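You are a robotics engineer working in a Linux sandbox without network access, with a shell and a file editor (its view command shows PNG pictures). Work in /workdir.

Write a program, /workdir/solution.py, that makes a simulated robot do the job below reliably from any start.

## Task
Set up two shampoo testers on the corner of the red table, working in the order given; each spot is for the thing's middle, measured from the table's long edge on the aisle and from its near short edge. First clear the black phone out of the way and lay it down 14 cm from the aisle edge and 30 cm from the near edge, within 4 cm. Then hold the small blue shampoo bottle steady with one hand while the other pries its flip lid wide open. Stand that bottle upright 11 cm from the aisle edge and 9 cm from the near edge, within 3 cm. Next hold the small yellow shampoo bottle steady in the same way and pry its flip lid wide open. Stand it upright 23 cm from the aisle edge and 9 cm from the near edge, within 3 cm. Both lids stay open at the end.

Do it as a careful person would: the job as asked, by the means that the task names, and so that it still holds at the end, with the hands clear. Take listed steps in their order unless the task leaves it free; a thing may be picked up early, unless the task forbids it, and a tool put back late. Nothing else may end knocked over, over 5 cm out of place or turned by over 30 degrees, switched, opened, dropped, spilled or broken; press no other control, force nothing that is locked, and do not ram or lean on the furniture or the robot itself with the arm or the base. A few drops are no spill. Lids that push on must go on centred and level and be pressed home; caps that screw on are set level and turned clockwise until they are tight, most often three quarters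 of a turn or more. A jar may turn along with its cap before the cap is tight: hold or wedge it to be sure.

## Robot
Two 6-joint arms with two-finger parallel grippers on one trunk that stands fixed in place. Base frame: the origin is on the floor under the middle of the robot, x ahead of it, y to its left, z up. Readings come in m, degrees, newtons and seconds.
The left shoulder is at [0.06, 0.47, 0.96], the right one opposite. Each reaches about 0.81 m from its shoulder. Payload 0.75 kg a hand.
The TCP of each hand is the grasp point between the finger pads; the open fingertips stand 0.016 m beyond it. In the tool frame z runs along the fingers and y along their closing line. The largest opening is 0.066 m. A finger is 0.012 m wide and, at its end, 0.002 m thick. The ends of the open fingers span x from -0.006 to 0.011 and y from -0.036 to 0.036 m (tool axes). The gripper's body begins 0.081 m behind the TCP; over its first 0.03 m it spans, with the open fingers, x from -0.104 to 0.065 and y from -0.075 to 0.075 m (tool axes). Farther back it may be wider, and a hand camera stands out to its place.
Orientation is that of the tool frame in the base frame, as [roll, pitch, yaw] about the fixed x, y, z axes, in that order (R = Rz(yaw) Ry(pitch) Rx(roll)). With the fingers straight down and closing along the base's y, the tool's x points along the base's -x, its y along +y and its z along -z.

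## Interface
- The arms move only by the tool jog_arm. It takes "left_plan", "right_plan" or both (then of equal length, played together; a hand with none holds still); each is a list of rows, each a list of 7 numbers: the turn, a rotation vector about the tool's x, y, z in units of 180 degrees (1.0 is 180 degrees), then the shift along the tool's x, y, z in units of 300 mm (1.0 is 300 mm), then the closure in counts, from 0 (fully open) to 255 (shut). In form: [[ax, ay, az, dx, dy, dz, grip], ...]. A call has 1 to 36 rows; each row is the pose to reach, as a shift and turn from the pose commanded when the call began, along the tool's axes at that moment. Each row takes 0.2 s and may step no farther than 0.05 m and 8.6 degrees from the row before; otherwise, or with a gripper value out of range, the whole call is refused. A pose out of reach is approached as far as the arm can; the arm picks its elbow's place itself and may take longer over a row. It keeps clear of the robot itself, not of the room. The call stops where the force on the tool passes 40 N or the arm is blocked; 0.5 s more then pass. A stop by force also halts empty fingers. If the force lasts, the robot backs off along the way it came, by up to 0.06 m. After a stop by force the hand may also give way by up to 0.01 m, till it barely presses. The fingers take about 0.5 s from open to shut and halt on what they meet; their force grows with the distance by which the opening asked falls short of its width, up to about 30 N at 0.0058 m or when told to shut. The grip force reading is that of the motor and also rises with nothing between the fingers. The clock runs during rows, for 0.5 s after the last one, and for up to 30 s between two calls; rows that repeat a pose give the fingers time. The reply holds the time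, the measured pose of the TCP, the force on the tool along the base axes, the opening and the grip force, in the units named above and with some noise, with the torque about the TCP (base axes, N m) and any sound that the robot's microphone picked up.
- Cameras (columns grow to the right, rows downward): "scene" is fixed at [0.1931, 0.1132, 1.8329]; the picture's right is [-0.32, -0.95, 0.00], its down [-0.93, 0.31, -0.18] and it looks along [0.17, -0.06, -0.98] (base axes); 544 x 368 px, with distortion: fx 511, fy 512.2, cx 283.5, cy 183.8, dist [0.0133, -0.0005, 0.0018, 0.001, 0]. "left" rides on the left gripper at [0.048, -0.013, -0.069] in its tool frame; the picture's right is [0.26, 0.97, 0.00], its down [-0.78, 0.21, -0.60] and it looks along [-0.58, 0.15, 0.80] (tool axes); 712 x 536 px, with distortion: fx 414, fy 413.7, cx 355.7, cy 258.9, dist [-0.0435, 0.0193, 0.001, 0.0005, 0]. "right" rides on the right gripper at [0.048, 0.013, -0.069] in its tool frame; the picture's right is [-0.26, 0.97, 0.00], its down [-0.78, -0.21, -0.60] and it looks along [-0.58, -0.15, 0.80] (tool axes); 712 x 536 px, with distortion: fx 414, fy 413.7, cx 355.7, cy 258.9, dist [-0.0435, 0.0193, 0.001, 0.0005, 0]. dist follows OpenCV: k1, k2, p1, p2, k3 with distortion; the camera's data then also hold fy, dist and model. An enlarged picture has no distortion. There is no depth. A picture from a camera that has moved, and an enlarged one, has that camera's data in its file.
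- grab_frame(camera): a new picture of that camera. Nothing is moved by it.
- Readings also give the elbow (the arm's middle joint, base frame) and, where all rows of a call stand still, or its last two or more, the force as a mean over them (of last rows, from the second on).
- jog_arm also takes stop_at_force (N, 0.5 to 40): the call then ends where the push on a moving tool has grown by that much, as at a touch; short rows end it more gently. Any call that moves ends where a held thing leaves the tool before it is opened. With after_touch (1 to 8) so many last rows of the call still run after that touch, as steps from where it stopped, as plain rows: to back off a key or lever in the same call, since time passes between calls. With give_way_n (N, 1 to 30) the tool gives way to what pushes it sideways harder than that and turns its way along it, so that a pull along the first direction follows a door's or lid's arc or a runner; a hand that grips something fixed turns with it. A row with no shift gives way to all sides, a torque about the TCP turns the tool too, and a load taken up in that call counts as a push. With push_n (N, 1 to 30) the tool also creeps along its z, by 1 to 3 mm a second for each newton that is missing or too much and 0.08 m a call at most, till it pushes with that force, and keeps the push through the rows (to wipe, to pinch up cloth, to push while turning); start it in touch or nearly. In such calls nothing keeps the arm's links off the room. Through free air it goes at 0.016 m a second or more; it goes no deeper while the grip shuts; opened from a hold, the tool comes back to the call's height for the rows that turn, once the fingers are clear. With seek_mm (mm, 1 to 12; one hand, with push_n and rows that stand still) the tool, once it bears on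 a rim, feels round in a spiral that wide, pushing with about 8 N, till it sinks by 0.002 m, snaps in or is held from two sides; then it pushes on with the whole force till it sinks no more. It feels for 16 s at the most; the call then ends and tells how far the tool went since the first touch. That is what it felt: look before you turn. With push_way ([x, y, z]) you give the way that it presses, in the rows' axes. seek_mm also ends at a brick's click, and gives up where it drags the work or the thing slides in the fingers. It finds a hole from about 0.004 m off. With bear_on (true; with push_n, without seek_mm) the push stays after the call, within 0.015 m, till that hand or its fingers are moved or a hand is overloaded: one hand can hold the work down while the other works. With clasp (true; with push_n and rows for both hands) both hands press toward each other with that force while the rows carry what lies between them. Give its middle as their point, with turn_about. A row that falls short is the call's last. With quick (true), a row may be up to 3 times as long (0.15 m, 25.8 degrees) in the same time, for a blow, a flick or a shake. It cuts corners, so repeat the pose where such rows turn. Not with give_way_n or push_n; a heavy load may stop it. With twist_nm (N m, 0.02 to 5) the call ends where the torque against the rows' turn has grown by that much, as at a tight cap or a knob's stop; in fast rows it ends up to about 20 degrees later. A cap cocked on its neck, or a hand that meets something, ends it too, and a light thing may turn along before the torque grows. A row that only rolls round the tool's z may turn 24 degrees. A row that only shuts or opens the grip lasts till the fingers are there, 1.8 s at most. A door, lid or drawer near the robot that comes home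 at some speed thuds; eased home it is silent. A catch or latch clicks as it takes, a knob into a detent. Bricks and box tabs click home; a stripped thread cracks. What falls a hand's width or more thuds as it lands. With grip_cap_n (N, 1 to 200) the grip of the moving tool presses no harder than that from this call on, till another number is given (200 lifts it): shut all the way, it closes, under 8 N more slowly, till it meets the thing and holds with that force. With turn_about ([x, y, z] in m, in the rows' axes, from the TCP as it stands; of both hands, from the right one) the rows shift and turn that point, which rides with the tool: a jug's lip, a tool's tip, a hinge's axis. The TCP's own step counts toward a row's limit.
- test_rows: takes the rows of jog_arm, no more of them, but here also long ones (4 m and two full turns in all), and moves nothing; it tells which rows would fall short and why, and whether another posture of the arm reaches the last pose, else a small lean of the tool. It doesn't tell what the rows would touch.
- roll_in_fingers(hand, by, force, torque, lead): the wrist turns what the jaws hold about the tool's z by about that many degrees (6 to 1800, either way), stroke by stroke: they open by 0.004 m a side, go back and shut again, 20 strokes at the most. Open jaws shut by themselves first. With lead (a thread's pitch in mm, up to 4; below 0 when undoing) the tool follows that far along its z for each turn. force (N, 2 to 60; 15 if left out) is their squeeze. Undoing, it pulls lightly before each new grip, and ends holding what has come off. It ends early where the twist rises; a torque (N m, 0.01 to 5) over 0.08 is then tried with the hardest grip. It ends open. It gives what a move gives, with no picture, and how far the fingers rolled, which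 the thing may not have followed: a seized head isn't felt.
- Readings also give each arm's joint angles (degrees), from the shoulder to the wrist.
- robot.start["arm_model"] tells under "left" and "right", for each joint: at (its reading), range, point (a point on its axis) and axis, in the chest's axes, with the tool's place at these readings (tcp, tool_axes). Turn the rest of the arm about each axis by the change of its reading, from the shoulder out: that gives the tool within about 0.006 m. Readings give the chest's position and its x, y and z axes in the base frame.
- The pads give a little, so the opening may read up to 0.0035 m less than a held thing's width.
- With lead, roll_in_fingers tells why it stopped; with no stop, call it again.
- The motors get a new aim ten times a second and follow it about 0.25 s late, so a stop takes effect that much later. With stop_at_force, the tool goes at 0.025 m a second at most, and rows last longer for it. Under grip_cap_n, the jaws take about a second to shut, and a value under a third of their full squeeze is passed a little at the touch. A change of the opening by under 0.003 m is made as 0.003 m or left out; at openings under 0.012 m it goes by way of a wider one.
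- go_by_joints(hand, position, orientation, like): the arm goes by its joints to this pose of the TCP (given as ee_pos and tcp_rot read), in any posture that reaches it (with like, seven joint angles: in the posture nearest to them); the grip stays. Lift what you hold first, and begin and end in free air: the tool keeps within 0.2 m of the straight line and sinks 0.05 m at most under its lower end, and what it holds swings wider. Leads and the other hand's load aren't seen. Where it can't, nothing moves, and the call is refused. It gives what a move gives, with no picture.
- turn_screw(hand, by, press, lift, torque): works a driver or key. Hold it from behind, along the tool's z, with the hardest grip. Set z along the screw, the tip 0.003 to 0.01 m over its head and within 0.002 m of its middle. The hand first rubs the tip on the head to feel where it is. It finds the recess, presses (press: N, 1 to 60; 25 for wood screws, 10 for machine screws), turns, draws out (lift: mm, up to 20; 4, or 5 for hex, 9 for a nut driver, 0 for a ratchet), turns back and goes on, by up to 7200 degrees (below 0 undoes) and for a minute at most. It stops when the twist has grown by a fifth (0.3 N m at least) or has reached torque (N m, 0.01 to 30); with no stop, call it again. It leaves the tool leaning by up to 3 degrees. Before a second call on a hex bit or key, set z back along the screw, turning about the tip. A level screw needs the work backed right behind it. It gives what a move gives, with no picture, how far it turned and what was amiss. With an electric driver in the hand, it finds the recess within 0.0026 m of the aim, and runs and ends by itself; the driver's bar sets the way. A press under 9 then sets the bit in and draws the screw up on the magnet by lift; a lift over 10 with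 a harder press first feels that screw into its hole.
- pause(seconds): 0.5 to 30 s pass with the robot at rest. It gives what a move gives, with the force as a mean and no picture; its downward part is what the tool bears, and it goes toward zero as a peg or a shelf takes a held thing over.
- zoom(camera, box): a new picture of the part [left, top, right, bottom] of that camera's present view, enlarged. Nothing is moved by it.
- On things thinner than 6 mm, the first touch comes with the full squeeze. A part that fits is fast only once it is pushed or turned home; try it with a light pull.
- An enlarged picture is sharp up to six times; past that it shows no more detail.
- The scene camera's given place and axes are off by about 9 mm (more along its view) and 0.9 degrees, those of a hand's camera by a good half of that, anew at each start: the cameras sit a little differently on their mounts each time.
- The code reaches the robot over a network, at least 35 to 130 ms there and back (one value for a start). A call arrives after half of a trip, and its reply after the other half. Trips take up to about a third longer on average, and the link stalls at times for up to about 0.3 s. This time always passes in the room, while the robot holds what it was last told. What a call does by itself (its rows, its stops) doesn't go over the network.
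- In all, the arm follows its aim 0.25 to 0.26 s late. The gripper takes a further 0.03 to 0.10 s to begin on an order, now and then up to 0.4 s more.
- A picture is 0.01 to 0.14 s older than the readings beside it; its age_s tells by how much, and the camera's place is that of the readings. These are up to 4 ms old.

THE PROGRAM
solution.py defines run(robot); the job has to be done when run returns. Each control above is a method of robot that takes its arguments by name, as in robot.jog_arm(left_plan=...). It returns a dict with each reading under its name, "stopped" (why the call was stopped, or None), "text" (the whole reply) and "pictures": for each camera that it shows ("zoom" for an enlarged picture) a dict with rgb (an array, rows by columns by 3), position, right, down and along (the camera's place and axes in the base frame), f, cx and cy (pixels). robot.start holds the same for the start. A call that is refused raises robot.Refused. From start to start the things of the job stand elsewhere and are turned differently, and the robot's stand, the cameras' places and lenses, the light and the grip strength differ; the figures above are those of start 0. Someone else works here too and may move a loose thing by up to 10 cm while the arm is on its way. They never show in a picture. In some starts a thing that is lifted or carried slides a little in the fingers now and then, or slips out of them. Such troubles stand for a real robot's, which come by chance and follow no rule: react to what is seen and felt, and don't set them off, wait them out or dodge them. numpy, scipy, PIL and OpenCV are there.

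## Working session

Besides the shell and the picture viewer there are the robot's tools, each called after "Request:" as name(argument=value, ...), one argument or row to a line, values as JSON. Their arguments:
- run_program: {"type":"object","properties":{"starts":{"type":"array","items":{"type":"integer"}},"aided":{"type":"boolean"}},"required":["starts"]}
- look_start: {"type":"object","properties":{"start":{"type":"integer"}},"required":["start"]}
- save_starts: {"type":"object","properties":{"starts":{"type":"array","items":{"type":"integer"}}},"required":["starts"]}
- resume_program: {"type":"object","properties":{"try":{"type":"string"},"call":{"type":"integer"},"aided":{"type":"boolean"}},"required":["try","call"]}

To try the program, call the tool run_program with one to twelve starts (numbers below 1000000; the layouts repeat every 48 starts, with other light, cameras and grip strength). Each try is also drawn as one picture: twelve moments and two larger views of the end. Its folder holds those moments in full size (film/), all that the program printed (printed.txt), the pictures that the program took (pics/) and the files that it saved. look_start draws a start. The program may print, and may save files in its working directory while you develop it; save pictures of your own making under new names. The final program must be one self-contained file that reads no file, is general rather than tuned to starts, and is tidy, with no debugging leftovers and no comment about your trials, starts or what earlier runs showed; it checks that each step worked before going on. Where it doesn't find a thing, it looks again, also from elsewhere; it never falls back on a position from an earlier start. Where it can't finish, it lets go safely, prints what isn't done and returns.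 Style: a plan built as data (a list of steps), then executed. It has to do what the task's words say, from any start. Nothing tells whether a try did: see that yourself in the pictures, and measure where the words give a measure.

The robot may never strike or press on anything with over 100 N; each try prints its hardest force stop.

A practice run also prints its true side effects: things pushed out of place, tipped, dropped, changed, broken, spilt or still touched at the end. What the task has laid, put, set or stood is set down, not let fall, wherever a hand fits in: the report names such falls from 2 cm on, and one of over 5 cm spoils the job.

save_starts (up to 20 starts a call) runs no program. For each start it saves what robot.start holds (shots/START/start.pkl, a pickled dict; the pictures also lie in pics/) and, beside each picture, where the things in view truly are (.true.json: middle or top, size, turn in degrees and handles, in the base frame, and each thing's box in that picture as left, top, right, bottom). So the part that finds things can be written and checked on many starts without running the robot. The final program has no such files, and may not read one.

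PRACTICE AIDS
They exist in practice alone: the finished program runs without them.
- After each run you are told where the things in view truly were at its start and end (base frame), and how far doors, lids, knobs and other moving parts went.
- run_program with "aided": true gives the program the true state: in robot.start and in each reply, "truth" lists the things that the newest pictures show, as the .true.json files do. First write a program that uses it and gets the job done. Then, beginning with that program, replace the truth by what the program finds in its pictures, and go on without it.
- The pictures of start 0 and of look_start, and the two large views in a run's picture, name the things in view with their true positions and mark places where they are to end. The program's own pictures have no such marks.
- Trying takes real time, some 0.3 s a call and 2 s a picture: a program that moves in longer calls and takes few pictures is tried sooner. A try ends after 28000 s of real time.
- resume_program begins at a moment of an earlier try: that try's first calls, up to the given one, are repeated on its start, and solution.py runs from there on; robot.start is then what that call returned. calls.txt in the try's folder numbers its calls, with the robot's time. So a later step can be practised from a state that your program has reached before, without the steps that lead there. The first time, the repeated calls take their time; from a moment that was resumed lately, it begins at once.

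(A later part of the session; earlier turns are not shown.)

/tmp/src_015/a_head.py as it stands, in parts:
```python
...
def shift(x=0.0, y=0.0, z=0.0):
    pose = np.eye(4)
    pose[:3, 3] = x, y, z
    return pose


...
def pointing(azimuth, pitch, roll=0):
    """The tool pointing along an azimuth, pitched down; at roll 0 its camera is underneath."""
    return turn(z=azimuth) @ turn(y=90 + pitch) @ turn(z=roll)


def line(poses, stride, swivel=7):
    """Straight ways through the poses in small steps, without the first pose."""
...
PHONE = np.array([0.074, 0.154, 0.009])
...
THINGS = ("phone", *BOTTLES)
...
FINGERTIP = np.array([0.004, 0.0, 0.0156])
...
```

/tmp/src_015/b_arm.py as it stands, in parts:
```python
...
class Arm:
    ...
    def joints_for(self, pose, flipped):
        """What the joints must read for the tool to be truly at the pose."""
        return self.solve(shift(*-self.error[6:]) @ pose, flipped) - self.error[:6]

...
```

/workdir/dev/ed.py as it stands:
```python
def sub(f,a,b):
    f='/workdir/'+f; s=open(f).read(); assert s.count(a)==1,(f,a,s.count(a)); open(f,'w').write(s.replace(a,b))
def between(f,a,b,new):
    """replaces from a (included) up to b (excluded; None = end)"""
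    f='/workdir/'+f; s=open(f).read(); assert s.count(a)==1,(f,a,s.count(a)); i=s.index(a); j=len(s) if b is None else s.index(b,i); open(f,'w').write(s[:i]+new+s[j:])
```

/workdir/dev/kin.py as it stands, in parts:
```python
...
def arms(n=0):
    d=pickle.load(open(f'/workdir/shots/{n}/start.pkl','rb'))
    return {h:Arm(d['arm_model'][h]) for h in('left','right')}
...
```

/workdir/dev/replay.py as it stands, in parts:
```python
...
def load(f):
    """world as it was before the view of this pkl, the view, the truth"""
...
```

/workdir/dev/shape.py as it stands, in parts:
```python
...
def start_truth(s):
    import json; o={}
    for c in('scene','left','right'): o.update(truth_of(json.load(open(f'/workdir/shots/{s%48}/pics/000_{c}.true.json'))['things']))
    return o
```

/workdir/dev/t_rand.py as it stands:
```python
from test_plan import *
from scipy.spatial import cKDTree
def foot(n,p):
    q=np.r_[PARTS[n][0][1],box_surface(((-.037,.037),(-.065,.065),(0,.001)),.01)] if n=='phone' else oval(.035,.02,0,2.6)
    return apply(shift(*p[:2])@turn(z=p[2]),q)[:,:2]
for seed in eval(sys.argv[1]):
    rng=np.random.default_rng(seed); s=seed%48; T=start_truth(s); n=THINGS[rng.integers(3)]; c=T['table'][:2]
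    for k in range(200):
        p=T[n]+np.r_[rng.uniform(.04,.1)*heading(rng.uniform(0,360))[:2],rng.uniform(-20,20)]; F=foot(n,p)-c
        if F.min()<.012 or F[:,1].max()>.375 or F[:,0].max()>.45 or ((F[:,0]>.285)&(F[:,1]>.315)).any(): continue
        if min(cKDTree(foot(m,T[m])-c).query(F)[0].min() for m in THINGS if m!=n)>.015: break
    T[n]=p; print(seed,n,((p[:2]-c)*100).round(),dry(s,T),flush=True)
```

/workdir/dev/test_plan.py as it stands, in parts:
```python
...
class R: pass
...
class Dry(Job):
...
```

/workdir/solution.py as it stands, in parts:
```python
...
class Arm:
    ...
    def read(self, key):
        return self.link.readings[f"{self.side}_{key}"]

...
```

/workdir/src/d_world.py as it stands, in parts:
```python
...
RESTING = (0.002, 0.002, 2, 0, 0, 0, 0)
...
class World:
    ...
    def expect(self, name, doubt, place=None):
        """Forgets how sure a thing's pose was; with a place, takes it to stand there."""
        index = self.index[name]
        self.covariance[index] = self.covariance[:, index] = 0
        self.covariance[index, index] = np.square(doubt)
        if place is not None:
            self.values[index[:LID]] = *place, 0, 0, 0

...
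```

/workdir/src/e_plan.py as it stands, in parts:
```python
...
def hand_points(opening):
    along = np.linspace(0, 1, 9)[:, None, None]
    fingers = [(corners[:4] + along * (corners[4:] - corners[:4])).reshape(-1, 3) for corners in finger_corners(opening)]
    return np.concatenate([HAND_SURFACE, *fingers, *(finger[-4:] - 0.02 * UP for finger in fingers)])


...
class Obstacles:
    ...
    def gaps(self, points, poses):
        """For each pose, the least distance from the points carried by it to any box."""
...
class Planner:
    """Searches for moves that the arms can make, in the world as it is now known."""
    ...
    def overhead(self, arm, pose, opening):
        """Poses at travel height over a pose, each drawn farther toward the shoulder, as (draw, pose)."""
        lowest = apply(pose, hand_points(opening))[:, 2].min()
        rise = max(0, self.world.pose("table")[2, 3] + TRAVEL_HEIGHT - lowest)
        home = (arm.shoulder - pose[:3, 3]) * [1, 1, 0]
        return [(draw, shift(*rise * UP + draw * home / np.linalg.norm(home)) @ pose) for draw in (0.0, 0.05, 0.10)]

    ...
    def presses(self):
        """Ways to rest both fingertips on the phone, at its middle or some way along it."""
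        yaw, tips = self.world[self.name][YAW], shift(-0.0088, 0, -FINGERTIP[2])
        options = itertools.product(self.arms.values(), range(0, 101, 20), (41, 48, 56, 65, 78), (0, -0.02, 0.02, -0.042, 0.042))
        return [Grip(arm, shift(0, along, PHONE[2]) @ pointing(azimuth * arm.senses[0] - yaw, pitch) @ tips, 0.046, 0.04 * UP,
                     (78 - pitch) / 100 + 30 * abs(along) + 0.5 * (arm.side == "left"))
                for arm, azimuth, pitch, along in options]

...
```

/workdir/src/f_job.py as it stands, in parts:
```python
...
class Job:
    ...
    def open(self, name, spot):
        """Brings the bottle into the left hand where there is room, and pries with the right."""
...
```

```bash
cd /workdir/dev && cat > t_14.py <<'EOF'
from test_plan import *
s=14
r=R(); r.start=pickle.load(open(f'/workdir/shots/{s}/start.pkl','rb')); J=Dry(r); W=J.world; T=start_truth(s)
for n in('table',*THINGS): W.expect(n,RESTING,T[n]); W.known.append(n)
A=J.arms['right']; P=Planner(W,'phone'); yaw=T['phone'][2]; fr=W.pose('phone'); tips=shift(-0.0088, 0, -FINGERTIP[2])
for along in (0,-.02,-.042):
  for az in (40,60,80):
    for pitch in (41,48):
        pose=fr@shift(0,along,PHONE[2])@pointing(az-yaw,pitch)@tips; w=shift(z=.04)@pose
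        out=''
        for draw,top in P.overhead(A,w,.046):
            path=[top]+line([top,w,pose],.04); j=np.array([A.joints_for(p,False) for p in path])
            out+=f" | {draw} bend{(j[:,2]-A.crook).min():.0f} wr{abs(j[:,4]).min():.0f} gap{P.obstacles.gaps(hand_points(.046),path).min()*1000:.0f}"
        print(along,az,pitch,out)
EOF
python3 t_14.py
```

```text
0 40 41  | 0.0 bend0 wr32 gap27 | 0.05 bend13 wr32 gap27 | 0.1 bend13 wr29 gap27
0 40 48  | 0.0 bend0 wr46 gap27 | 0.05 bend0 wr46 gap27 | 0.1 bend0 wr42 gap27
0 60 41  | 0.0 bend0 wr29 gap41 | 0.05 bend16 wr29 gap41 | 0.1 bend16 wr27 gap41
0 60 48  | 0.0 bend0 wr46 gap40 | 0.05 bend0 wr46 gap40 | 0.1 bend0 wr40 gap40
0 80 41  | 0.0 bend0 wr48 gap49 | 0.05 bend0 wr48 gap49 | 0.1 bend0 wr44 gap49
0 80 48  | 0.0 bend0 wr53 gap47 | 0.05 bend0 wr53 gap47 | 0.1 bend0 wr53 gap47
-0.02 40 41  | 0.0 bend0 wr27 gap13 | 0.05 bend25 wr27 gap13 | 0.1 bend25 wr27 gap13
-0.02 40 48  | 0.0 bend0 wr47 gap13 | 0.05 bend0 wr46 gap13 | 0.1 bend0 wr40 gap13
-0.02 60 41  | 0.0 bend0 wr23 gap33 | 0.05 bend28 wr23 gap33 | 0.1 bend28 wr23 gap33
-0.02 60 48  | 0.0 bend0 wr44 gap30 | 0.05 bend3 wr42 gap30 | 0.1 bend3 wr37 gap30
-0.02 80 41  | 0.0 bend0 wr47 gap54 | 0.05 bend0 wr44 gap54 | 0.1 bend0 wr40 gap54
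-0.02 80 48  | 0.0 bend0 wr53 gap49 | 0.05 bend0 wr53 gap49 | 0.1 bend0 wr50 gap49
-0.042 40 41  | 0.0 bend2 wr25 gap0 | 0.05 bend33 wr25 gap0 | 0.1 bend33 wr25 gap0
-0.042 40 48  | 0.0 bend0 wr39 gap0 | 0.05 bend18 wr39 gap0 | 0.1 bend18 wr38 gap0
-0.042 60 41  | 0.0 bend15 wr18 gap22 | 0.05 bend36 wr18 gap22 | 0.1 bend36 wr18 gap22
-0.042 60 48  | 0.0 bend0 wr33 gap14 | 0.05 bend23 wr33 gap14 | 0.1 bend23 wr33 gap14
-0.042 80 41  | 0.0 bend0 wr37 gap50 | 0.05 bend23 wr37 gap50 | 0.1 bend23 wr36 gap50
-0.042 80 48  | 0.0 bend0 wr52 gap42 | 0.05 bend0 wr51 gap42 | 0.1 bend0 wr46 gap42
```

```bash
cd /workdir && python3 - <<'EOF'
import sys; sys.path.insert(0,'dev')
from ed import *
sub('src/e_plan.py',"range(0, 101, 20), (41,","range(-60, 101, 20), (41,")
EOF
cd dev; export OMP_NUM_THREADS=1; (python3 test_plan.py "[14,23]" > /tmp/s0; python3 t_rand.py "[110,158]" >> /tmp/s0 ) & python3 t_rand.py "[170,188,119,167]" > /tmp/s1; wait; cat /tmp/s0 /tmp/s1
```

```text
14 16s | p:l p56 o46 n0 ->30,14,-169 c4.5 | b:l p15 o66 n0 ->10,18,-75 c0.7 PRY -90 0.0 | b:l p15 o66 n0 ->9,11,-90 c0.5 | y:l p40 o66 n0 ->6,29,-60 c0.9 | y:lF p15 o66 n0 ->6,29,-60 c0.3 PRY -90 0.0 | y:lF p15 o66 n0 ->9,23,-90 c0.5
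23 66s | b:r p15 o66 n0 ->11,28,-90 c1.3 | p:r p65 o46 n0 ->30,14,177 c1.0 | b:l p15 o66 n0 ->10,18,-75 c0.7 PRY -90 0.0 | b:l p15 o66 n0 ->9,11,-80 c0.4 | y:l p70 o66 n0 ->6,32,-75 c1.3 | y:l p15 o66 n0 ->10,29,-75 c0.5 PRY -90 0.0 | y:l p15 o66 n0 ->9,23,-100 c0.5
110 blue [ 7. 22.] 14 15s | p:l p65 o46 n0 ->30,14,-144 c6.1 | b:l p15 o66 n0 ->10,18,-75 c0.5 PRY -90 0.0 | b:l p15 o66 n0 ->9,11,-90 c0.5 | y:l p40 o66 n0 ->6,29,-60 c0.9 | y:lF p15 o66 n0 ->6,29,-60 c0.3 PRY -90 0.0 | y:lF p15 o66 n0 ->9,23,-90 c0.5
158 blue [15. 33.] 14 16s | p:l p48 o46 n0 ->30,14,-144 c2.1 | b:l p20 o66 n0 ->10,22,-75 c2.4 PRY -90 0.2 | b:l p20 o66 n0 ->9,11,-80 c0.5 | y:l p40 o66 n0 ->6,29,-60 c0.9 | y:lF p15 o66 n0 ->6,29,-60 c0.3 PRY -90 0.0 | y:lF p15 o66 n0 ->9,23,-90 c0.5
170 yellow [29. 20.] 26 69s | y:l p70 o66 n0 ->21,28,-180 c1.0 | p:r p65 o46 n0 ->30,14,-143 c0.6 | b:l p15 o66 n0 ->6,18,-75 c0.7 PRY -90 0.0 | b:l p15 o66 n0 ->9,11,-80 c0.5 | y:l p90 o66 n0 ->14,26,-75 c0.8 | y:l p15 o66 n0 ->14,26,-75 c0.3 PRY -90 0.0 | y:l p15 o66 n0 ->9,23,-100 c0.4
188 blue [ 8. 15.] 44 29s | p:r p41 o46 n0 ->30,14,-2 c3.6 | b:l p15 o66 n0 ->14,15,-75 c0.5 PRY -90 0.0 | b:l p15 o66 n0 ->9,11,-90 c0.4 | y:l p40 o66 n0 ->14,29,-75 c0.7 | y:l p20 o66 n0 ->14,26,-75 c0.4 PRY -90 0.2 | y:l p20 o66 n0 ->9,23,-100 c0.4
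119 blue [22. 10.] 23 69s | b:r p40 o66 n1 ->11,28,-90 c1.6 | p:r p65 o46 n0 ->30,14,177 c1.0 | b:l p15 o66 n0 ->10,18,-75 c0.7 PRY -90 0.0 | b:l p15 o66 n0 ->9,11,-80 c0.4 | y:l p70 o66 n0 ->6,32,-75 c1.3 | y:l p15 o66 n0 ->10,29,-75 c0.5 PRY -90 0.0 | y:l p15 o66 n0 ->9,23,-100 c0.5
167 yellow [16. 33.] 23 70s | b:r p15 o66 n1 ->6,28,-90 c1.3 | p:r p65 o46 n0 ->30,14,177 c1.0 | b:r p15 o66 n0 ->6,18,-75 c0.7 | b:lF p20 o66 n0 ->10,18,-45 c0.6 PRY -90 0.2 | b:lF p20 o66 n0 ->9,11,-70 c0.5 | y:l p90 o66 n0 ->14,29,-75 c0.8 | y:l p20 o66 n0 ->14,26,-75 c0.4 PRY -90 0.2 | y:l p20 o66 n0 ->9,23,-100 c0.4
```

```bash
cd /workdir && cat dev/build.sh && dev/build.sh dev "VERBOSE=True; MOST_TRIES=6" && python3 -m pyflakes solution.py 2>/dev/null | head; python3 -c "import ast;ast.parse(open('solution.py').read())"
```

```text
#!/bin/sh
cd /workdir; cat src/[a-f]_*.py > solution.py
[ "$1" = final ] || cat dev/debug.py >> solution.py
[ -n "$2" ] && echo "$2" >> solution.py
python3 -c "import ast;ast.parse(open('solution.py').read())"
```

Request:
run_program(
  starts=[14,4,6,7,8,10,11,12,13,16,17,19],
  aided=true,
)

```text
start 14: the program ran to its end; ended at 278 s after 179 calls; force stops 0; side effects: none; picture: runs/016_start14/film.png
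truly, at the start (base frame, m): black phone middle [0.524, 0.122, 0.754], turned -94.0 degrees; red table front corner top [0.58, 0.06, 0.75], turned -90.0 degrees; shampoo bottle middle [0.381, 0.179, 0.84], turned -90.0 degrees; blue shampoo flip lid middle [0.381, 0.179, 0.935], turned to -0.0 degrees (shut 0.0, open 150.0); shampoo bottle middle [0.52, 0.215, 0.835], turned -90.0 degrees; yellow shampoo flip lid middle [0.52, 0.215, 0.925], turned to -0.0 degrees (shut 0.0, open 150.0); snack pouch middle [0.47, 0.352, 0.783], turned -90.0 degrees; small snack pouch middle [0.521, 0.349, 0.76], turned -90.0 degrees; black phone side key middle [0.548, 0.082, 0.754], slid to -0.0 (shut 0.0, open 0.001); snack pouch middle [0.436, 0.522, 0.786], turned -89.0 degrees; black phone volume key middle [0.558, 0.158, 0.754], slid to -0.0 (shut 0.0, open 0.001)
truly, at the end (base frame, m): black phone middle [0.599, 0.054, 0.754], turned -98.0 degrees; red table front corner top [0.58, 0.06, 0.75], turned -90.0 degrees; shampoo bottle middle [0.38, 0.0, 0.84], turned -89.0 degrees; blue shampoo flip lid middle [0.411, 0.001, 0.934], turned to 150.0 degrees (shut 0.0, open 150.0); shampoo bottle middle [0.387, 0.123, 0.835], turned -85.0 degrees; yellow shampoo flip lid middle [0.418, 0.125, 0.924], turned to 150.0 degrees (shut 0.0, open 150.0); snack pouch middle [0.436, 0.522, 0.786], turned -89.0 degrees; snack pouch middle [0.412, 0.7, 0.766], turned -88.0 degrees; small snack pouch middle [0.521, 0.519, 0.765], turned -90.0 degrees; snack pouch middle [0.47, 0.352, 0.783], turned -90.0 degrees; snack pouch middle [0.555, 0.725, 0.827], turned -90.0 degrees; small snack pouch middle [0.521, 0.349, 0.76], turned -90.0 degrees
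truly, parts that move: blue shampoo flip lid turns from 0 (shut) to 150 (open) degrees: -0 at the start, -0 to 150 on the way, 150 at the end; yellow shampoo flip lid turns from 0 (shut) to 150 (open) degrees: -0 at the start, -0 to 150 on the way, 150 at the end; black phone side key slides from 0 (shut) to 1 (open) mm: -0 at the start, -0 to -0 on the way, -0 at the end; black phone volume key slides from 0 (shut) to 1 (open) mm: -0 at the start, -0 to -0 on the way, -0 at the end; controller small key slides from 0 (shut) to 2 (open) mm: -0 at the start, -0 to -0 on the way, -0 at the end; controller key slides from 0 (shut) to 2 (open) mm: -0 at the start, -0 to -0 on the way, -0 at the end; controller thumb stick turns from -20 (shut) to 20 (open) degrees: 0 at the start, 0 to 0 on the way, 0 at the end
All steps are done.

start 4: the program ran to its end; ended at 253 s after 153 calls; force stops 0; side effects: none; picture: runs/016_start4/film.png
truly, at the start (base frame, m): black phone middle [0.413, -0.047, 0.754], turned 98.0 degrees; red table front corner top [0.53, 0.01, 0.75], turned -90.0 degrees; shampoo bottle middle [0.285, 0.096, 0.84], turned -90.0 degrees; blue shampoo flip lid middle [0.285, 0.096, 0.935], turned to -0.0 degrees (shut 0.0, open 150.0); shampoo bottle middle [0.437, 0.128, 0.835], turned -117.0 degrees; yellow shampoo flip lid middle [0.437, 0.128, 0.925], turned to -0.0 degrees (shut 0.0, open 150.0); black phone volume key middle [0.387, -0.089, 0.754], slid to -0.0 (shut 0.0, open 0.001); black phone side key middle [0.382, -0.013, 0.754], slid to -0.0 (shut 0.0, open 0.001); snack pouch middle [0.42, 0.302, 0.783], turned -90.0 degrees; small snack pouch middle [0.471, 0.299, 0.76], turned -90.0 degrees; snack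 pouch middle [0.386, 0.472, 0.786], turned -89.0 degrees
truly, at the end (base frame, m): black phone middle [0.539, -0.013, 0.754], turned 100.0 degrees; red table front corner top [0.53, 0.01, 0.75], turned -90.0 degrees; shampoo bottle middle [0.332, -0.049, 0.84], turned -80.0 degrees; blue shampoo flip lid middle [0.362, -0.044, 0.934], turned to 150.0 degrees (shut 0.0, open 150.0); shampoo bottle middle [0.331, 0.069, 0.835], turned -100.0 degrees; yellow shampoo flip lid middle [0.362, 0.063, 0.924], turned to 150.0 degrees (shut 0.0, open 150.0); snack pouch middle [0.386, 0.472, 0.786], turned -89.0 degrees; snack pouch middle [0.362, 0.65, 0.766], turned -88.0 degrees; snack pouch middle [0.505, 0.675, 0.827], turned -90.0 degrees; small snack pouch middle [0.471, 0.469, 0.765], turned -90.0 degrees; snack pouch middle [0.42, 0.302, 0.783], turned -90.0 degrees; small snack pouch middle [0.471, 0.299, 0.76], turned -90.0 degrees
truly, parts that move: blue shampoo flip lid turns from 0 (shut) to 150 (open) degrees: -0 at the start, -0 to 150 on the way, 150 at the end; yellow shampoo flip lid turns from 0 (shut) to 150 (open) degrees: -0 at the start, -0 to 150 on the way, 150 at the end; black phone volume key slides from 0 (shut) to 1 (open) mm: -0 at the start, -0 to -0 on the way, -0 at the end; black phone side key slides from 0 (shut) to 1 (open) mm: -0 at the start, -0 to -0 on the way, -0 at the end; controller small key slides from 0 (shut) to 2 (open) mm: -0 at the start, -0 to -0 on the way, -0 at the end; controller key slides from 0 (shut) to 2 (open) mm: -0 at the start, -0 to -0 on the way, -0 at the end; controller thumb stick turns from -20 (shut) to 20 (open) degrees: 0 at the start, 0 to 0 on the way, 0 at the end
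All steps are done.

start 6: the program ran to its end; ended at 231 s after 157 calls; force stops 6, the hardest at 40 N; side effects: none; picture: runs/016_start6/film.png
truly, at the start (base frame, m): black phone middle [0.451, 0.016, 0.754], turned -35.0 degrees; red table front corner top [0.58, 0.06, 0.75], turned -90.0 degrees; shampoo bottle middle [0.34, 0.119, 0.84], turned -90.0 degrees; blue shampoo flip lid middle [0.34, 0.119, 0.935], turned to -0.0 degrees (shut 0.0, open 150.0); shampoo bottle middle [0.524, 0.179, 0.835], turned -138.0 degrees; yellow shampoo flip lid middle [0.524, 0.179, 0.925], turned to -0.0 degrees (shut 0.0, open 150.0); snack pouch middle [0.47, 0.352, 0.783], turned -90.0 degrees; black phone volume key middle [0.438, 0.064, 0.754], slid to -0.0 (shut 0.0, open 0.001); small snack pouch middle [0.521, 0.349, 0.76], turned -90.0 degrees; black phone side key middle [0.497, 0.016, 0.754], slid to -0.0 (shut 0.0, open 0.001); snack pouch middle [0.436, 0.522, 0.786], turned -89.0 degrees; small snack pouch middle [0.521, 0.519, 0.765], turned -90.0 degrees
truly, at the end (base frame, m): black phone middle [0.456, 0.018, 0.754], turned -35.0 degrees; red table front corner top [0.58, 0.06, 0.75], turned -90.0 degrees; shampoo bottle middle [0.34, 0.119, 0.84], turned -90.0 degrees; blue shampoo flip lid middle [0.34, 0.119, 0.935], turned to -0.0 degrees (shut 0.0, open 150.0); shampoo bottle middle [0.524, 0.179, 0.835], turned -138.0 degrees; yellow shampoo flip lid middle [0.524, 0.179, 0.925], turned to -0.0 degrees (shut 0.0, open 150.0); snack pouch middle [0.436, 0.522, 0.786], turned -89.0 degrees; snack pouch middle [0.412, 0.7, 0.766], turned -88.0 degrees; small snack pouch middle [0.521, 0.519, 0.765], turned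 -90.0 degrees; snack pouch middle [0.47, 0.352, 0.783], turned -90.0 degrees; snack pouch middle [0.555, 0.725, 0.827], turned -90.0 degrees; small snack pouch middle [0.521, 0.349, 0.76], turned -90.0 degrees
truly, parts that move: blue shampoo flip lid turns from 0 (shut) to 150 (open) degrees: -0 at the start, -0 to -0 on the way, -0 at the end; yellow shampoo flip lid turns from 0 (shut) to 150 (open) degrees: -0 at the start, -0 to -0 on the way, -0 at the end; black phone volume key slides from 0 (shut) to 1 (open) mm: -0 at the start, -0 to -0 on the way, -0 at the end; black phone side key slides from 0 (shut) to 1 (open) mm: -0 at the start, -0 to -0 on the way, -0 at the end; controller small key slides from 0 (shut) to 2 (open) mm: -0 at the start, -0 to -0 on the way, -0 at the end; controller key slides from 0 (shut) to 2 (open) mm: -0 at the start, -0 to -0 on the way, -0 at the end; controller thumb stick turns from -20 (shut) to 20 (open) degrees: 0 at the start, 0 to 0 on the way, 0 at the end
While trying to lay the phone at its spot: the right arm stopped: stopped in row 14 (right hand): the force on the tool passed its limit at 40 N (the readings are from after the stop); the commanded pose is now the measured one.
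While trying to lay the phone at its spot: the right arm stopped: stopped in row 12 (right hand): the force on the tool passed its limit at 40 N (the readings are from after the stop); the commanded pose is now the measured one.
While trying to lay the phone at its spot: the right arm stopped: stopped in row 13 (right hand): the force on the tool passed its limit at 40 N (the readings are from after the stop); the commanded pose is now the measured one.
While trying to lay the phone at its spot: the right arm stopped: stopped in row 13 (right hand): the force on the tool passed its limit at 40 N (the readings are from after the stop); the commanded pose is now the measured one.
While trying to lay the phone at its spot: the right arm stopped: stopped in row 14 (right hand): the force on the tool passed its limit at 40 N (the readings are from after the stop); the commanded pose is now the measured one.
While trying to lay the phone at its spot: the right arm stopped: stopped in row 15 (right hand): the force on the tool passed its limit at 40 N (the readings are from after the stop); the commanded pose is now the measured one.
Not done: hold the blue bottle and pry its lid open; stand the blue bottle at its spot; hold the yellow bottle and pry its lid open; stand the yellow bottle at its spot.

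start 7: the program ran to its end; ended at 260 s after 160 calls; force stops 0; side effects: none; picture: runs/016_start7/film.png
truly, at the start (base frame, m): black phone middle [0.442, -0.046, 0.754], turned -162.0 degrees; red table front corner top [0.58, 0.01, 0.75], turned -90.0 degrees; shampoo bottle middle [0.337, 0.07, 0.84], turned -90.0 degrees; blue shampoo flip lid middle [0.337, 0.07, 0.935], turned to -0.0 degrees (shut 0.0, open 150.0); shampoo bottle middle [0.524, 0.105, 0.835], turned 163.0 degrees; yellow shampoo flip lid middle [0.524, 0.105, 0.925], turned to -0.0 degrees (shut 0.0, open 150.0); black phone side key middle [0.414, -0.083, 0.754], slid to -0.0 (shut 0.0, open 0.001); snack pouch middle [0.47, 0.302, 0.783], turned -90.0 degrees; black phone volume key middle [0.488, -0.065, 0.754], slid to -0.0 (shut 0.0, open 0.001); small snack pouch middle [0.521, 0.299, 0.76], turned -90.0 degrees; snack pouch middle [0.436, 0.472, 0.786], turned -89.0 degrees
truly, at the end (base frame, m): black phone middle [0.584, -0.015, 0.754], turned -154.0 degrees; red table front corner top [0.58, 0.01, 0.75], turned -90.0 degrees; shampoo bottle middle [0.38, -0.049, 0.84], turned -88.0 degrees; blue shampoo flip lid middle [0.411, -0.048, 0.934], turned to 150.0 degrees (shut 0.0, open 150.0); shampoo bottle middle [0.378, 0.071, 0.835], turned -99.0 degrees; yellow shampoo flip lid middle [0.408, 0.065, 0.924], turned to 150.0 degrees (shut 0.0, open 150.0); snack pouch middle [0.436, 0.472, 0.786], turned -89.0 degrees; snack pouch middle [0.412, 0.65, 0.766], turned -88.0 degrees; snack pouch middle [0.555, 0.675, 0.827], turned -90.0 degrees; small snack pouch middle [0.521, 0.469, 0.765], turned -90.0 degrees; snack pouch middle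 [0.47, 0.302, 0.783], turned -90.0 degrees
truly, parts that move: blue shampoo flip lid turns from 0 (shut) to 150 (open) degrees: -0 at the start, -0 to 150 on the way, 150 at the end; yellow shampoo flip lid turns from 0 (shut) to 150 (open) degrees: -0 at the start, -0 to 150 on the way, 150 at the end; black phone side key slides from 0 (shut) to 1 (open) mm: -0 at the start, -0 to -0 on the way, -0 at the end; black phone volume key slides from 0 (shut) to 1 (open) mm: -0 at the start, -0 to -0 on the way, -0 at the end; controller small key slides from 0 (shut) to 2 (open) mm: -0 at the start, -0 to -0 on the way, -0 at the end; controller key slides from 0 (shut) to 2 (open) mm: -0 at the start, -0 to -0 on the way, -0 at the end; controller thumb stick turns from -20 (shut) to 20 (open) degrees: 0 at the start, 0 to 0 on the way, 0 at the end
All steps are done.

start 8: the program ran to its end; ended at 252 s after 155 calls; force stops 0; side effects: none; picture: runs/016_start8/film.png
truly, at the start (base frame, m): black phone middle [0.372, -0.015, 0.754], turned 153.0 degrees; red table front corner top [0.53, 0.01, 0.75], turned -90.0 degrees; shampoo bottle middle [0.379, 0.123, 0.84], turned -90.0 degrees; blue shampoo flip lid middle [0.379, 0.123, 0.935], turned to -0.0 degrees (shut 0.0, open 150.0); shampoo bottle middle [0.489, 0.12, 0.835], turned -43.0 degrees; yellow shampoo flip lid middle [0.489, 0.12, 0.925], turned to -0.0 degrees (shut 0.0, open 150.0); black phone side key middle [0.326, -0.021, 0.754], slid to -0.0 (shut 0.0, open 0.001); black phone volume key middle [0.392, -0.061, 0.754], slid to -0.0 (shut 0.0, open 0.001); snack pouch middle [0.42, 0.302, 0.783], turned -90.0 degrees; small snack pouch middle [0.471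, 0.299, 0.76], turned -90.0 degrees; snack pouch middle [0.386, 0.472, 0.786], turned -89.0 degrees
truly, at the end (base frame, m): black phone middle [0.534, -0.013, 0.754], turned 160.0 degrees; red table front corner top [0.53, 0.01, 0.75], turned -90.0 degrees; shampoo bottle middle [0.33, -0.051, 0.84], turned -67.0 degrees; blue shampoo flip lid middle [0.358, -0.039, 0.934], turned to 150.0 degrees (shut 0.0, open 150.0); shampoo bottle middle [0.334, 0.072, 0.835], turned -99.0 degrees; yellow shampoo flip lid middle [0.365, 0.067, 0.924], turned to 150.0 degrees (shut 0.0, open 150.0); snack pouch middle [0.386, 0.472, 0.786], turned -89.0 degrees; snack pouch middle [0.362, 0.65, 0.766], turned -88.0 degrees; small snack pouch middle [0.471, 0.469, 0.765], turned -90.0 degrees; snack pouch middle [0.42, 0.302, 0.783], turned -90.0 degrees; small snack pouch middle [0.471, 0.299, 0.76], turned -90.0 degrees
truly, parts that move: blue shampoo flip lid turns from 0 (shut) to 150 (open) degrees: -0 at the start, -0 to 150 on the way, 150 at the end; yellow shampoo flip lid turns from 0 (shut) to 150 (open) degrees: -0 at the start, -0 to 150 on the way, 150 at the end; black phone side key slides from 0 (shut) to 1 (open) mm: -0 at the start, -0 to -0 on the way, -0 at the end; black phone volume key slides from 0 (shut) to 1 (open) mm: -0 at the start, -0 to -0 on the way, -0 at the end; controller small key slides from 0 (shut) to 2 (open) mm: -0 at the start, -0 to -0 on the way, -0 at the end; controller key slides from 0 (shut) to 2 (open) mm: -0 at the start, -0 to -0 on the way, -0 at the end; controller thumb stick turns from -20 (shut) to 20 (open) degrees: 0 at the start, 0 to 0 on the way, 0 at the end
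All steps are done.

start 10: the program ran to its end; ended at 225 s after 132 calls; force stops 0; side effects: none; picture: runs/016_start10/film.png
truly, at the start (base frame, m): black phone middle [0.386, -0.032, 0.754], turned -132.0 degrees; red table front corner top [0.53, 0.01, 0.75], turned -90.0 degrees; shampoo bottle middle [0.365, 0.117, 0.84], turned -90.0 degrees; blue shampoo flip lid middle [0.365, 0.117, 0.935], turned to -0.0 degrees (shut 0.0, open 150.0); shampoo bottle middle [0.55, 0.107, 0.835], turned -28.0 degrees; yellow shampoo flip lid middle [0.55, 0.107, 0.925], turned to -0.0 degrees (shut 0.0, open 150.0); black phone side key middle [0.38, -0.078, 0.754], slid to -0.0 (shut 0.0, open 0.001); black phone volume key middle [0.435, -0.025, 0.754], slid to -0.0 (shut 0.0, open 0.001); snack pouch middle [0.42, 0.302, 0.783], turned -90.0 degrees; small snack pouch middle [0.471, 0.299, 0.76], turned -90.0 degrees
truly, at the end (base frame, m): black phone middle [0.539, -0.012, 0.754], turned -131.0 degrees; red table front corner top [0.53, 0.01, 0.75], turned -90.0 degrees; shampoo bottle middle [0.334, -0.052, 0.84], turned -99.0 degrees; blue shampoo flip lid middle [0.365, -0.057, 0.934], turned to 150.0 degrees (shut 0.0, open 150.0); shampoo bottle middle [0.341, 0.063, 0.835], turned -97.0 degrees; yellow shampoo flip lid middle [0.372, 0.059, 0.924], turned to 150.0 degrees (shut 0.0, open 150.0); snack pouch middle [0.386, 0.472, 0.786], turned -89.0 degrees; snack pouch middle [0.362, 0.65, 0.766], turned -88.0 degrees; small snack pouch middle [0.471, 0.469, 0.765], turned -90.0 degrees; snack pouch middle [0.42, 0.302, 0.783], turned -90.0 degrees; small snack pouch middle [0.471, 0.299, 0.76], turned -90.0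 degrees
truly, parts that move: blue shampoo flip lid turns from 0 (shut) to 150 (open) degrees: -0 at the start, -0 to 150 on the way, 150 at the end; yellow shampoo flip lid turns from 0 (shut) to 150 (open) degrees: -0 at the start, -0 to 150 on the way, 150 at the end; black phone side key slides from 0 (shut) to 1 (open) mm: -0 at the start, -0 to -0 on the way, -0 at the end; black phone volume key slides from 0 (shut) to 1 (open) mm: -0 at the start, -0 to -0 on the way, -0 at the end; controller small key slides from 0 (shut) to 2 (open) mm: -0 at the start, -0 to -0 on the way, -0 at the end; controller key slides from 0 (shut) to 2 (open) mm: -0 at the start, -0 to -0 on the way, -0 at the end; controller thumb stick turns from -20 (shut) to 20 (open) degrees: 0 at the start, 0 to 0 on the way, 0 at the end
All steps are done.

start 11: the program ran to its end; ended at 271 s after 156 calls; force stops 0; side effects: none; picture: runs/016_start11/film.png
truly, at the start (base frame, m): black phone middle [0.442, 0.037, 0.754], turned 108.0 degrees; red table front corner top [0.53, 0.06, 0.75], turned -90.0 degrees; shampoo bottle middle [0.315, 0.136, 0.84], turned -90.0 degrees; blue shampoo flip lid middle [0.315, 0.136, 0.935], turned to -0.0 degrees (shut 0.0, open 150.0); shampoo bottle middle [0.448, 0.17, 0.835], turned 95.0 degrees; yellow shampoo flip lid middle [0.448, 0.17, 0.925], turned to -0.0 degrees (shut 0.0, open 150.0); black phone volume key middle [0.423, -0.009, 0.754], slid to -0.0 (shut 0.0, open 0.001); black phone side key middle [0.405, 0.065, 0.754], slid to -0.0 (shut 0.0, open 0.001); snack pouch middle [0.42, 0.352, 0.783], turned -90.0 degrees; small snack pouch middle [0.471, 0.349, 0.76], turned -90.0 degrees
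truly, at the end (base frame, m): black phone middle [0.537, 0.037, 0.754], turned 109.0 degrees; red table front corner top [0.53, 0.06, 0.75], turned -90.0 degrees; shampoo bottle middle [0.333, -0.002, 0.84], turned -78.0 degrees; blue shampoo flip lid middle [0.363, 0.004, 0.934], turned to 150.0 degrees (shut 0.0, open 150.0); shampoo bottle middle [0.33, 0.121, 0.835], turned -101.0 degrees; yellow shampoo flip lid middle [0.361, 0.115, 0.924], turned to 150.0 degrees (shut 0.0, open 150.0); snack pouch middle [0.386, 0.522, 0.786], turned -89.0 degrees; snack pouch middle [0.362, 0.7, 0.766], turned -88.0 degrees; small snack pouch middle [0.471, 0.519, 0.765], turned -90.0 degrees; snack pouch middle [0.505, 0.725, 0.827], turned -90.0 degrees; snack pouch middle [0.42, 0.352, 0.783], turned -90.0 degrees; small snack pouch middle [0.471, 0.349, 0.76], turned -90.0 degrees
truly, parts that move: blue shampoo flip lid turns from 0 (shut) to 150 (open) degrees: -0 at the start, -0 to 150 on the way, 150 at the end; yellow shampoo flip lid turns from 0 (shut) to 150 (open) degrees: -0 at the start, -0 to 150 on the way, 150 at the end; black phone volume key slides from 0 (shut) to 1 (open) mm: -0 at the start, -0 to -0 on the way, -0 at the end; black phone side key slides from 0 (shut) to 1 (open) mm: -0 at the start, -0 to -0 on the way, -0 at the end; controller small key slides from 0 (shut) to 2 (open) mm: -0 at the start, -0 to -0 on the way, -0 at the end; controller key slides from 0 (shut) to 2 (open) mm: -0 at the start, -0 to -0 on the way, -0 at the end; controller thumb stick turns from -20 (shut) to 20 (open) degrees: 0 at the start, 0 to 0 on the way, 0 at the end
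All steps are done.

start 12: the program ran to its end; ended at 273 s after 156 calls; force stops 0; side effects: none; picture: runs/016_start12/film.png
truly, at the start (base frame, m): black phone middle [0.444, -0.09, 0.754], turned -131.0 degrees; red table front corner top [0.53, -0.04, 0.75], turned -90.0 degrees; shampoo bottle middle [0.397, 0.045, 0.84], turned -90.0 degrees; blue shampoo flip lid middle [0.397, 0.045, 0.935], turned to -0.0 degrees (shut 0.0, open 150.0); shampoo bottle middle [0.479, 0.08, 0.835], turned 19.0 degrees; yellow shampoo flip lid middle [0.479, 0.08, 0.925], turned to -0.0 degrees (shut 0.0, open 150.0); black phone side key middle [0.438, -0.136, 0.754], slid to -0.0 (shut 0.0, open 0.001); snack pouch middle [0.42, 0.252, 0.783], turned -90.0 degrees; black phone volume key middle [0.493, -0.083, 0.754], slid to -0.0 (shut 0.0, open 0.001); small snack pouch middle [0.471, 0.249, 0.76], turned -90.0 degrees; snack pouch middle [0.386, 0.422, 0.786], turned -89.0 degrees
truly, at the end (base frame, m): black phone middle [0.537, -0.063, 0.754], turned -130.0 degrees; red table front corner top [0.53, -0.04, 0.75], turned -90.0 degrees; shampoo bottle middle [0.333, -0.1, 0.84], turned -89.0 degrees; blue shampoo flip lid middle [0.364, -0.099, 0.934], turned to 150.0 degrees (shut 0.0, open 150.0); shampoo bottle middle [0.327, 0.021, 0.835], turned -101.0 degrees; yellow shampoo flip lid middle [0.358, 0.015, 0.924], turned to 150.0 degrees (shut 0.0, open 150.0); snack pouch middle [0.362, 0.6, 0.766], turned -88.0 degrees; snack pouch middle [0.386, 0.422, 0.786], turned -89.0 degrees; snack pouch middle [0.505, 0.625, 0.827], turned -90.0 degrees; small snack pouch middle [0.471, 0.419, 0.765], turned -90.0 degrees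; snack pouch middle [0.42, 0.252, 0.783], turned -90.0 degrees; snack pouch middle [0.581, 0.821, 0.851], turned -90.0 degrees
truly, parts that move: blue shampoo flip lid turns from 0 (shut) to 150 (open) degrees: -0 at the start, -0 to 150 on the way, 150 at the end; yellow shampoo flip lid turns from 0 (shut) to 150 (open) degrees: -0 at the start, -0 to 150 on the way, 150 at the end; black phone side key slides from 0 (shut) to 1 (open) mm: -0 at the start, -0 to -0 on the way, -0 at the end; black phone volume key slides from 0 (shut) to 1 (open) mm: -0 at the start, -0 to -0 on the way, -0 at the end; controller small key slides from 0 (shut) to 2 (open) mm: -0 at the start, -0 to -0 on the way, -0 at the end; controller key slides from 0 (shut) to 2 (open) mm: -0 at the start, -0 to -0 on the way, -0 at the end; controller thumb stick turns from -20 (shut) to 20 (open) degrees: 0 at the start, 0 to 0 on the way, 0 at the end
All steps are done.

start 13: the program ran to its end; ended at 249 s after 156 calls; force stops 0; side effects: none; picture: runs/016_start13/film.png
truly, at the start (base frame, m): black phone middle [0.366, -0.1, 0.754], turned -138.0 degrees; red table front corner top [0.53, -0.04, 0.75], turned -90.0 degrees; shampoo bottle middle [0.339, 0.066, 0.84], turned -90.0 degrees; blue shampoo flip lid middle [0.339, 0.066, 0.935], turned to -0.0 degrees (shut 0.0, open 150.0); shampoo bottle middle [0.451, 0.058, 0.835], turned 150.0 degrees; yellow shampoo flip lid middle [0.451, 0.058, 0.925], turned to -0.0 degrees (shut 0.0, open 150.0); black phone side key middle [0.355, -0.145, 0.754], slid to -0.0 (shut 0.0, open 0.001); black phone volume key middle [0.416, -0.098, 0.754], slid to -0.0 (shut 0.0, open 0.001); snack pouch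 middle [0.42, 0.252, 0.783], turned -90.0 degrees; small snack pouch middle [0.471, 0.249, 0.76], turned -90.0 degrees
truly, at the end (base frame, m): black phone middle [0.539, -0.066, 0.754], turned -136.0 degrees; red table front corner top [0.53, -0.04, 0.75], turned -90.0 degrees; shampoo bottle middle [0.329, -0.1, 0.84], turned -79.0 degrees; blue shampoo flip lid middle [0.359, -0.095, 0.934], turned to 150.0 degrees (shut 0.0, open 150.0); shampoo bottle middle [0.329, 0.018, 0.835], turned -99.0 degrees; yellow shampoo flip lid middle [0.36, 0.014, 0.924], turned to 150.0 degrees (shut 0.0, open 150.0); snack pouch middle [0.362, 0.6, 0.766], turned -88.0 degrees; snack pouch middle [0.386, 0.422, 0.786], turned -89.0 degrees; snack pouch middle [0.505, 0.625, 0.827], turned -90.0 degrees; small snack pouch middle [0.471, 0.419, 0.765], turned -90.0 degrees; snack pouch middle [0.42, 0.252, 0.783], turned -90.0 degrees
truly, parts that move: blue shampoo flip lid turns from 0 (shut) to 150 (open) degrees: -0 at the start, -0 to 150 on the way, 150 at the end; yellow shampoo flip lid turns from 0 (shut) to 150 (open) degrees: -0 at the start, -0 to 150 on the way, 150 at the end; black phone side key slides from 0 (shut) to 1 (open) mm: -0 at the start, -0 to -0 on the way, -0 at the end; black phone volume key slides from 0 (shut) to 1 (open) mm: -0 at the start, -0 to -0 on the way, -0 at the end; controller small key slides from 0 (shut) to 2 (open) mm: -0 at the start, -0 to -0 on the way, -0 at the end; controller key slides from 0 (shut) to 2 (open) mm: -0 at the start, -0 to -0 on the way, -0 at the end; controller thumb stick turns from -20 (shut) to 20 (open) degrees: 0 at the start, 0 to 0 on the way, 0 at the end
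All steps are done.

start 16: the program ran to its end; ended at 246 s after 158 calls; force stops 0; side effects: none; picture: runs/016_start16/film.png
truly, at the start (base frame, m): black phone middle [0.43, -0.046, 0.754], turned 55.0 degrees; red table front corner top [0.53, 0.01, 0.75], turned -90.0 degrees; shampoo bottle middle [0.328, 0.105, 0.84], turned -90.0 degrees; blue shampoo flip lid middle [0.328, 0.105, 0.935], turned to -0.0 degrees (shut 0.0, open 150.0); shampoo bottle middle [0.423, 0.125, 0.835], turned -64.0 degrees; yellow shampoo flip lid middle [0.423, 0.125, 0.925], turned to -0.0 degrees (shut 0.0, open 150.0); black phone volume key middle [0.382, -0.059, 0.754], slid to -0.0 (shut 0.0, open 0.001); snack pouch middle [0.42, 0.302, 0.783], turned -90.0 degrees; black phone side key middle [0.43, 0.0, 0.754], slid to -0.0 (shut 0.0, open 0.001); small snack pouch middle [0.471, 0.299, 0.76], turned -90.0 degrees; snack pouch middle [0.386, 0.472, 0.786], turned -89.0 degrees
truly, at the end (base frame, m): black phone middle [0.538, -0.013, 0.754], turned 58.0 degrees; red table front corner top [0.53, 0.01, 0.75], turned -90.0 degrees; shampoo bottle middle [0.329, -0.051, 0.84], turned -70.0 degrees; blue shampoo flip lid middle [0.358, -0.04, 0.934], turned to 150.0 degrees (shut 0.0, open 150.0); shampoo bottle middle [0.33, 0.071, 0.835], turned -101.0 degrees; yellow shampoo flip lid middle [0.361, 0.065, 0.924], turned to 150.0 degrees (shut 0.0, open 150.0); snack pouch middle [0.386, 0.472, 0.786], turned -89.0 degrees; snack pouch middle [0.362, 0.65, 0.766], turned -88.0 degrees; snack pouch middle [0.505, 0.675, 0.827], turned -90.0 degrees; small snack pouch middle [0.471, 0.469, 0.765], turned -90.0 degrees; snack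 pouch middle [0.42, 0.302, 0.783], turned -90.0 degrees; small snack pouch middle [0.471, 0.299, 0.76], turned -90.0 degrees
truly, parts that move: blue shampoo flip lid turns from 0 (shut) to 150 (open) degrees: -0 at the start, -0 to 150 on the way, 150 at the end; yellow shampoo flip lid turns from 0 (shut) to 150 (open) degrees: -0 at the start, -0 to 150 on the way, 150 at the end; black phone volume key slides from 0 (shut) to 1 (open) mm: -0 at the start, -0 to -0 on the way, -0 at the end; black phone side key slides from 0 (shut) to 1 (open) mm: -0 at the start, -0 to -0 on the way, -0 at the end; controller small key slides from 0 (shut) to 2 (open) mm: -0 at the start, -0 to -0 on the way, -0 at the end; controller key slides from 0 (shut) to 2 (open) mm: -0 at the start, -0 to -0 on the way, -0 at the end; controller thumb stick turns from -20 (shut) to 20 (open) degrees: 0 at the start, 0 to 0 on the way, 0 at the end
All steps are done.

start 17: the program ran to its end; ended at 242 s after 152 calls; force stops 0; side effects: none; picture: runs/016_start17/film.png
truly, at the start (base frame, m): black phone middle [0.432, -0.048, 0.754], turned 34.0 degrees; red table front corner top [0.58, 0.01, 0.75], turned -90.0 degrees; shampoo bottle middle [0.394, 0.127, 0.84], turned -90.0 degrees; blue shampoo flip lid middle [0.394, 0.127, 0.935], turned to -0.0 degrees (shut 0.0, open 150.0); shampoo bottle middle [0.507, 0.125, 0.835], turned 76.0 degrees; yellow shampoo flip lid middle [0.507, 0.125, 0.925], turned to -0.0 degrees (shut 0.0, open 150.0); snack pouch middle [0.47, 0.302, 0.783], turned -90.0 degrees; black phone volume key middle [0.382, -0.043, 0.754], slid to -0.0 (shut 0.0, open 0.001); black phone side key middle [0.449, -0.005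, 0.754], slid to -0.0 (shut 0.0, open 0.001); small snack pouch middle [0.521, 0.299, 0.76], turned -90.0 degrees; snack pouch middle [0.436, 0.472, 0.786], turned -89.0 degrees; small snack pouch middle [0.521, 0.469, 0.765], turned -90.0 degrees
truly, at the end (base frame, m): black phone middle [0.588, -0.014, 0.754], turned 38.0 degrees; red table front corner top [0.58, 0.01, 0.75], turned -90.0 degrees; shampoo bottle middle [0.381, -0.05, 0.84], turned -89.0 degrees; blue shampoo flip lid middle [0.412, -0.05, 0.934], turned to 150.0 degrees (shut 0.0, open 150.0); shampoo bottle middle [0.38, 0.069, 0.835], turned -101.0 degrees; yellow shampoo flip lid middle [0.41, 0.063, 0.924], turned to 150.0 degrees (shut 0.0, open 150.0); snack pouch middle [0.436, 0.472, 0.786], turned -89.0 degrees; snack pouch middle [0.412, 0.65, 0.766], turned -88.0 degrees; snack pouch middle [0.555, 0.675, 0.827], turned -90.0 degrees; small snack pouch middle [0.521, 0.469, 0.765], turned -90.0 degrees; snack pouch middle [0.47, 0.302, 0.783], turned -90.0 degrees
truly, parts that move: blue shampoo flip lid turns from 0 (shut) to 150 (open) degrees: -0 at the start, -0 to 150 on the way, 150 at the end; yellow shampoo flip lid turns from 0 (shut) to 150 (open) degrees: -0 at the start, -0 to 150 on the way, 150 at the end; black phone volume key slides from 0 (shut) to 1 (open) mm: -0 at the start, -0 to -0 on the way, -0 at the end; black phone side key slides from 0 (shut) to 1 (open) mm: -0 at the start, -0 to -0 on the way, -0 at the end; controller small key slides from 0 (shut) to 2 (open) mm: -0 at the start, -0 to -0 on the way, -0 at the end; controller key slides from 0 (shut) to 2 (open) mm: -0 at the start, -0 to -0 on the way, -0 at the end; controller thumb stick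 turns from -20 (shut) to 20 (open) degrees: 0 at the start, 0 to 0 on the way, 0 at the end
All steps are done.

start 19: the program ran to its end; ended at 262 s after 157 calls; force stops 0; side effects: none; picture: runs/016_start19/film.png
truly, at the start (base frame, m): black phone middle [0.372, -0.009, 0.754], turned -50.0 degrees; red table front corner top [0.53, 0.01, 0.75], turned -90.0 degrees; shampoo bottle middle [0.315, 0.129, 0.84], turned -90.0 degrees; blue shampoo flip lid middle [0.315, 0.129, 0.935], turned to -0.0 degrees (shut 0.0, open 150.0); shampoo bottle middle [0.491, 0.123, 0.835], turned -66.0 degrees; yellow shampoo flip lid middle [0.491, 0.123, 0.925], turned to -0.0 degrees (shut 0.0, open 150.0); snack pouch middle [0.42, 0.302, 0.783], turned -90.0 degrees; small snack pouch middle [0.471, 0.299, 0.76], turned -90.0 degrees; black phone side key middle [0.416, -0.021, 0.754], slid to -0.0 (shut 0.0, open 0.001); black phone volume key middle [0.372, 0.041, 0.754], slid to -0.0 (shut 0.0, open 0.001); snack pouch middle [0.386, 0.472, 0.786], turned -89.0 degrees; small snack pouch middle [0.471, 0.469, 0.765], turned -90.0 degrees
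truly, at the end (base frame, m): black phone middle [0.537, -0.012, 0.754], turned -47.0 degrees; red table front corner top [0.53, 0.01, 0.75], turned -90.0 degrees; shampoo bottle middle [0.331, -0.05, 0.84], turned -100.0 degrees; blue shampoo flip lid middle [0.362, -0.056, 0.934], turned to 150.0 degrees (shut 0.0, open 150.0); shampoo bottle middle [0.329, 0.07, 0.835], turned -101.0 degrees; yellow shampoo flip lid middle [0.36, 0.064, 0.924], turned to 150.0 degrees (shut 0.0, open 150.0); snack pouch middle [0.386, 0.472, 0.786], turned -89.0 degrees; small snack pouch middle [0.471, 0.469, 0.765], turned -90.0 degrees; snack pouch middle [0.42, 0.302, 0.783], turned -90.0 degrees; small snack pouch middle [0.471, 0.299, 0.76], turned -90.0 degrees
truly, parts that move: blue shampoo flip lid turns from 0 (shut) to 150 (open) degrees: -0 at the start, -0 to 150 on the way, 150 at the end; yellow shampoo flip lid turns from 0 (shut) to 150 (open) degrees: -0 at the start, -0 to 150 on the way, 150 at the end; black phone side key slides from 0 (shut) to 1 (open) mm: -0 at the start, -0 to -0 on the way, -0 at the end; black phone volume key slides from 0 (shut) to 1 (open) mm: -0 at the start, -0 to -0 on the way, -0 at the end; controller small key slides from 0 (shut) to 2 (open) mm: -0 at the start, -0 to -0 on the way, -0 at the end; controller key slides from 0 (shut) to 2 (open) mm: -0 at the start, -0 to -0 on the way, -0 at the end; controller thumb stick turns from -20 (shut) to 20 (open) degrees: 0 at the start, 0 to 0 on the way, 0 at the end
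All steps are done.
```

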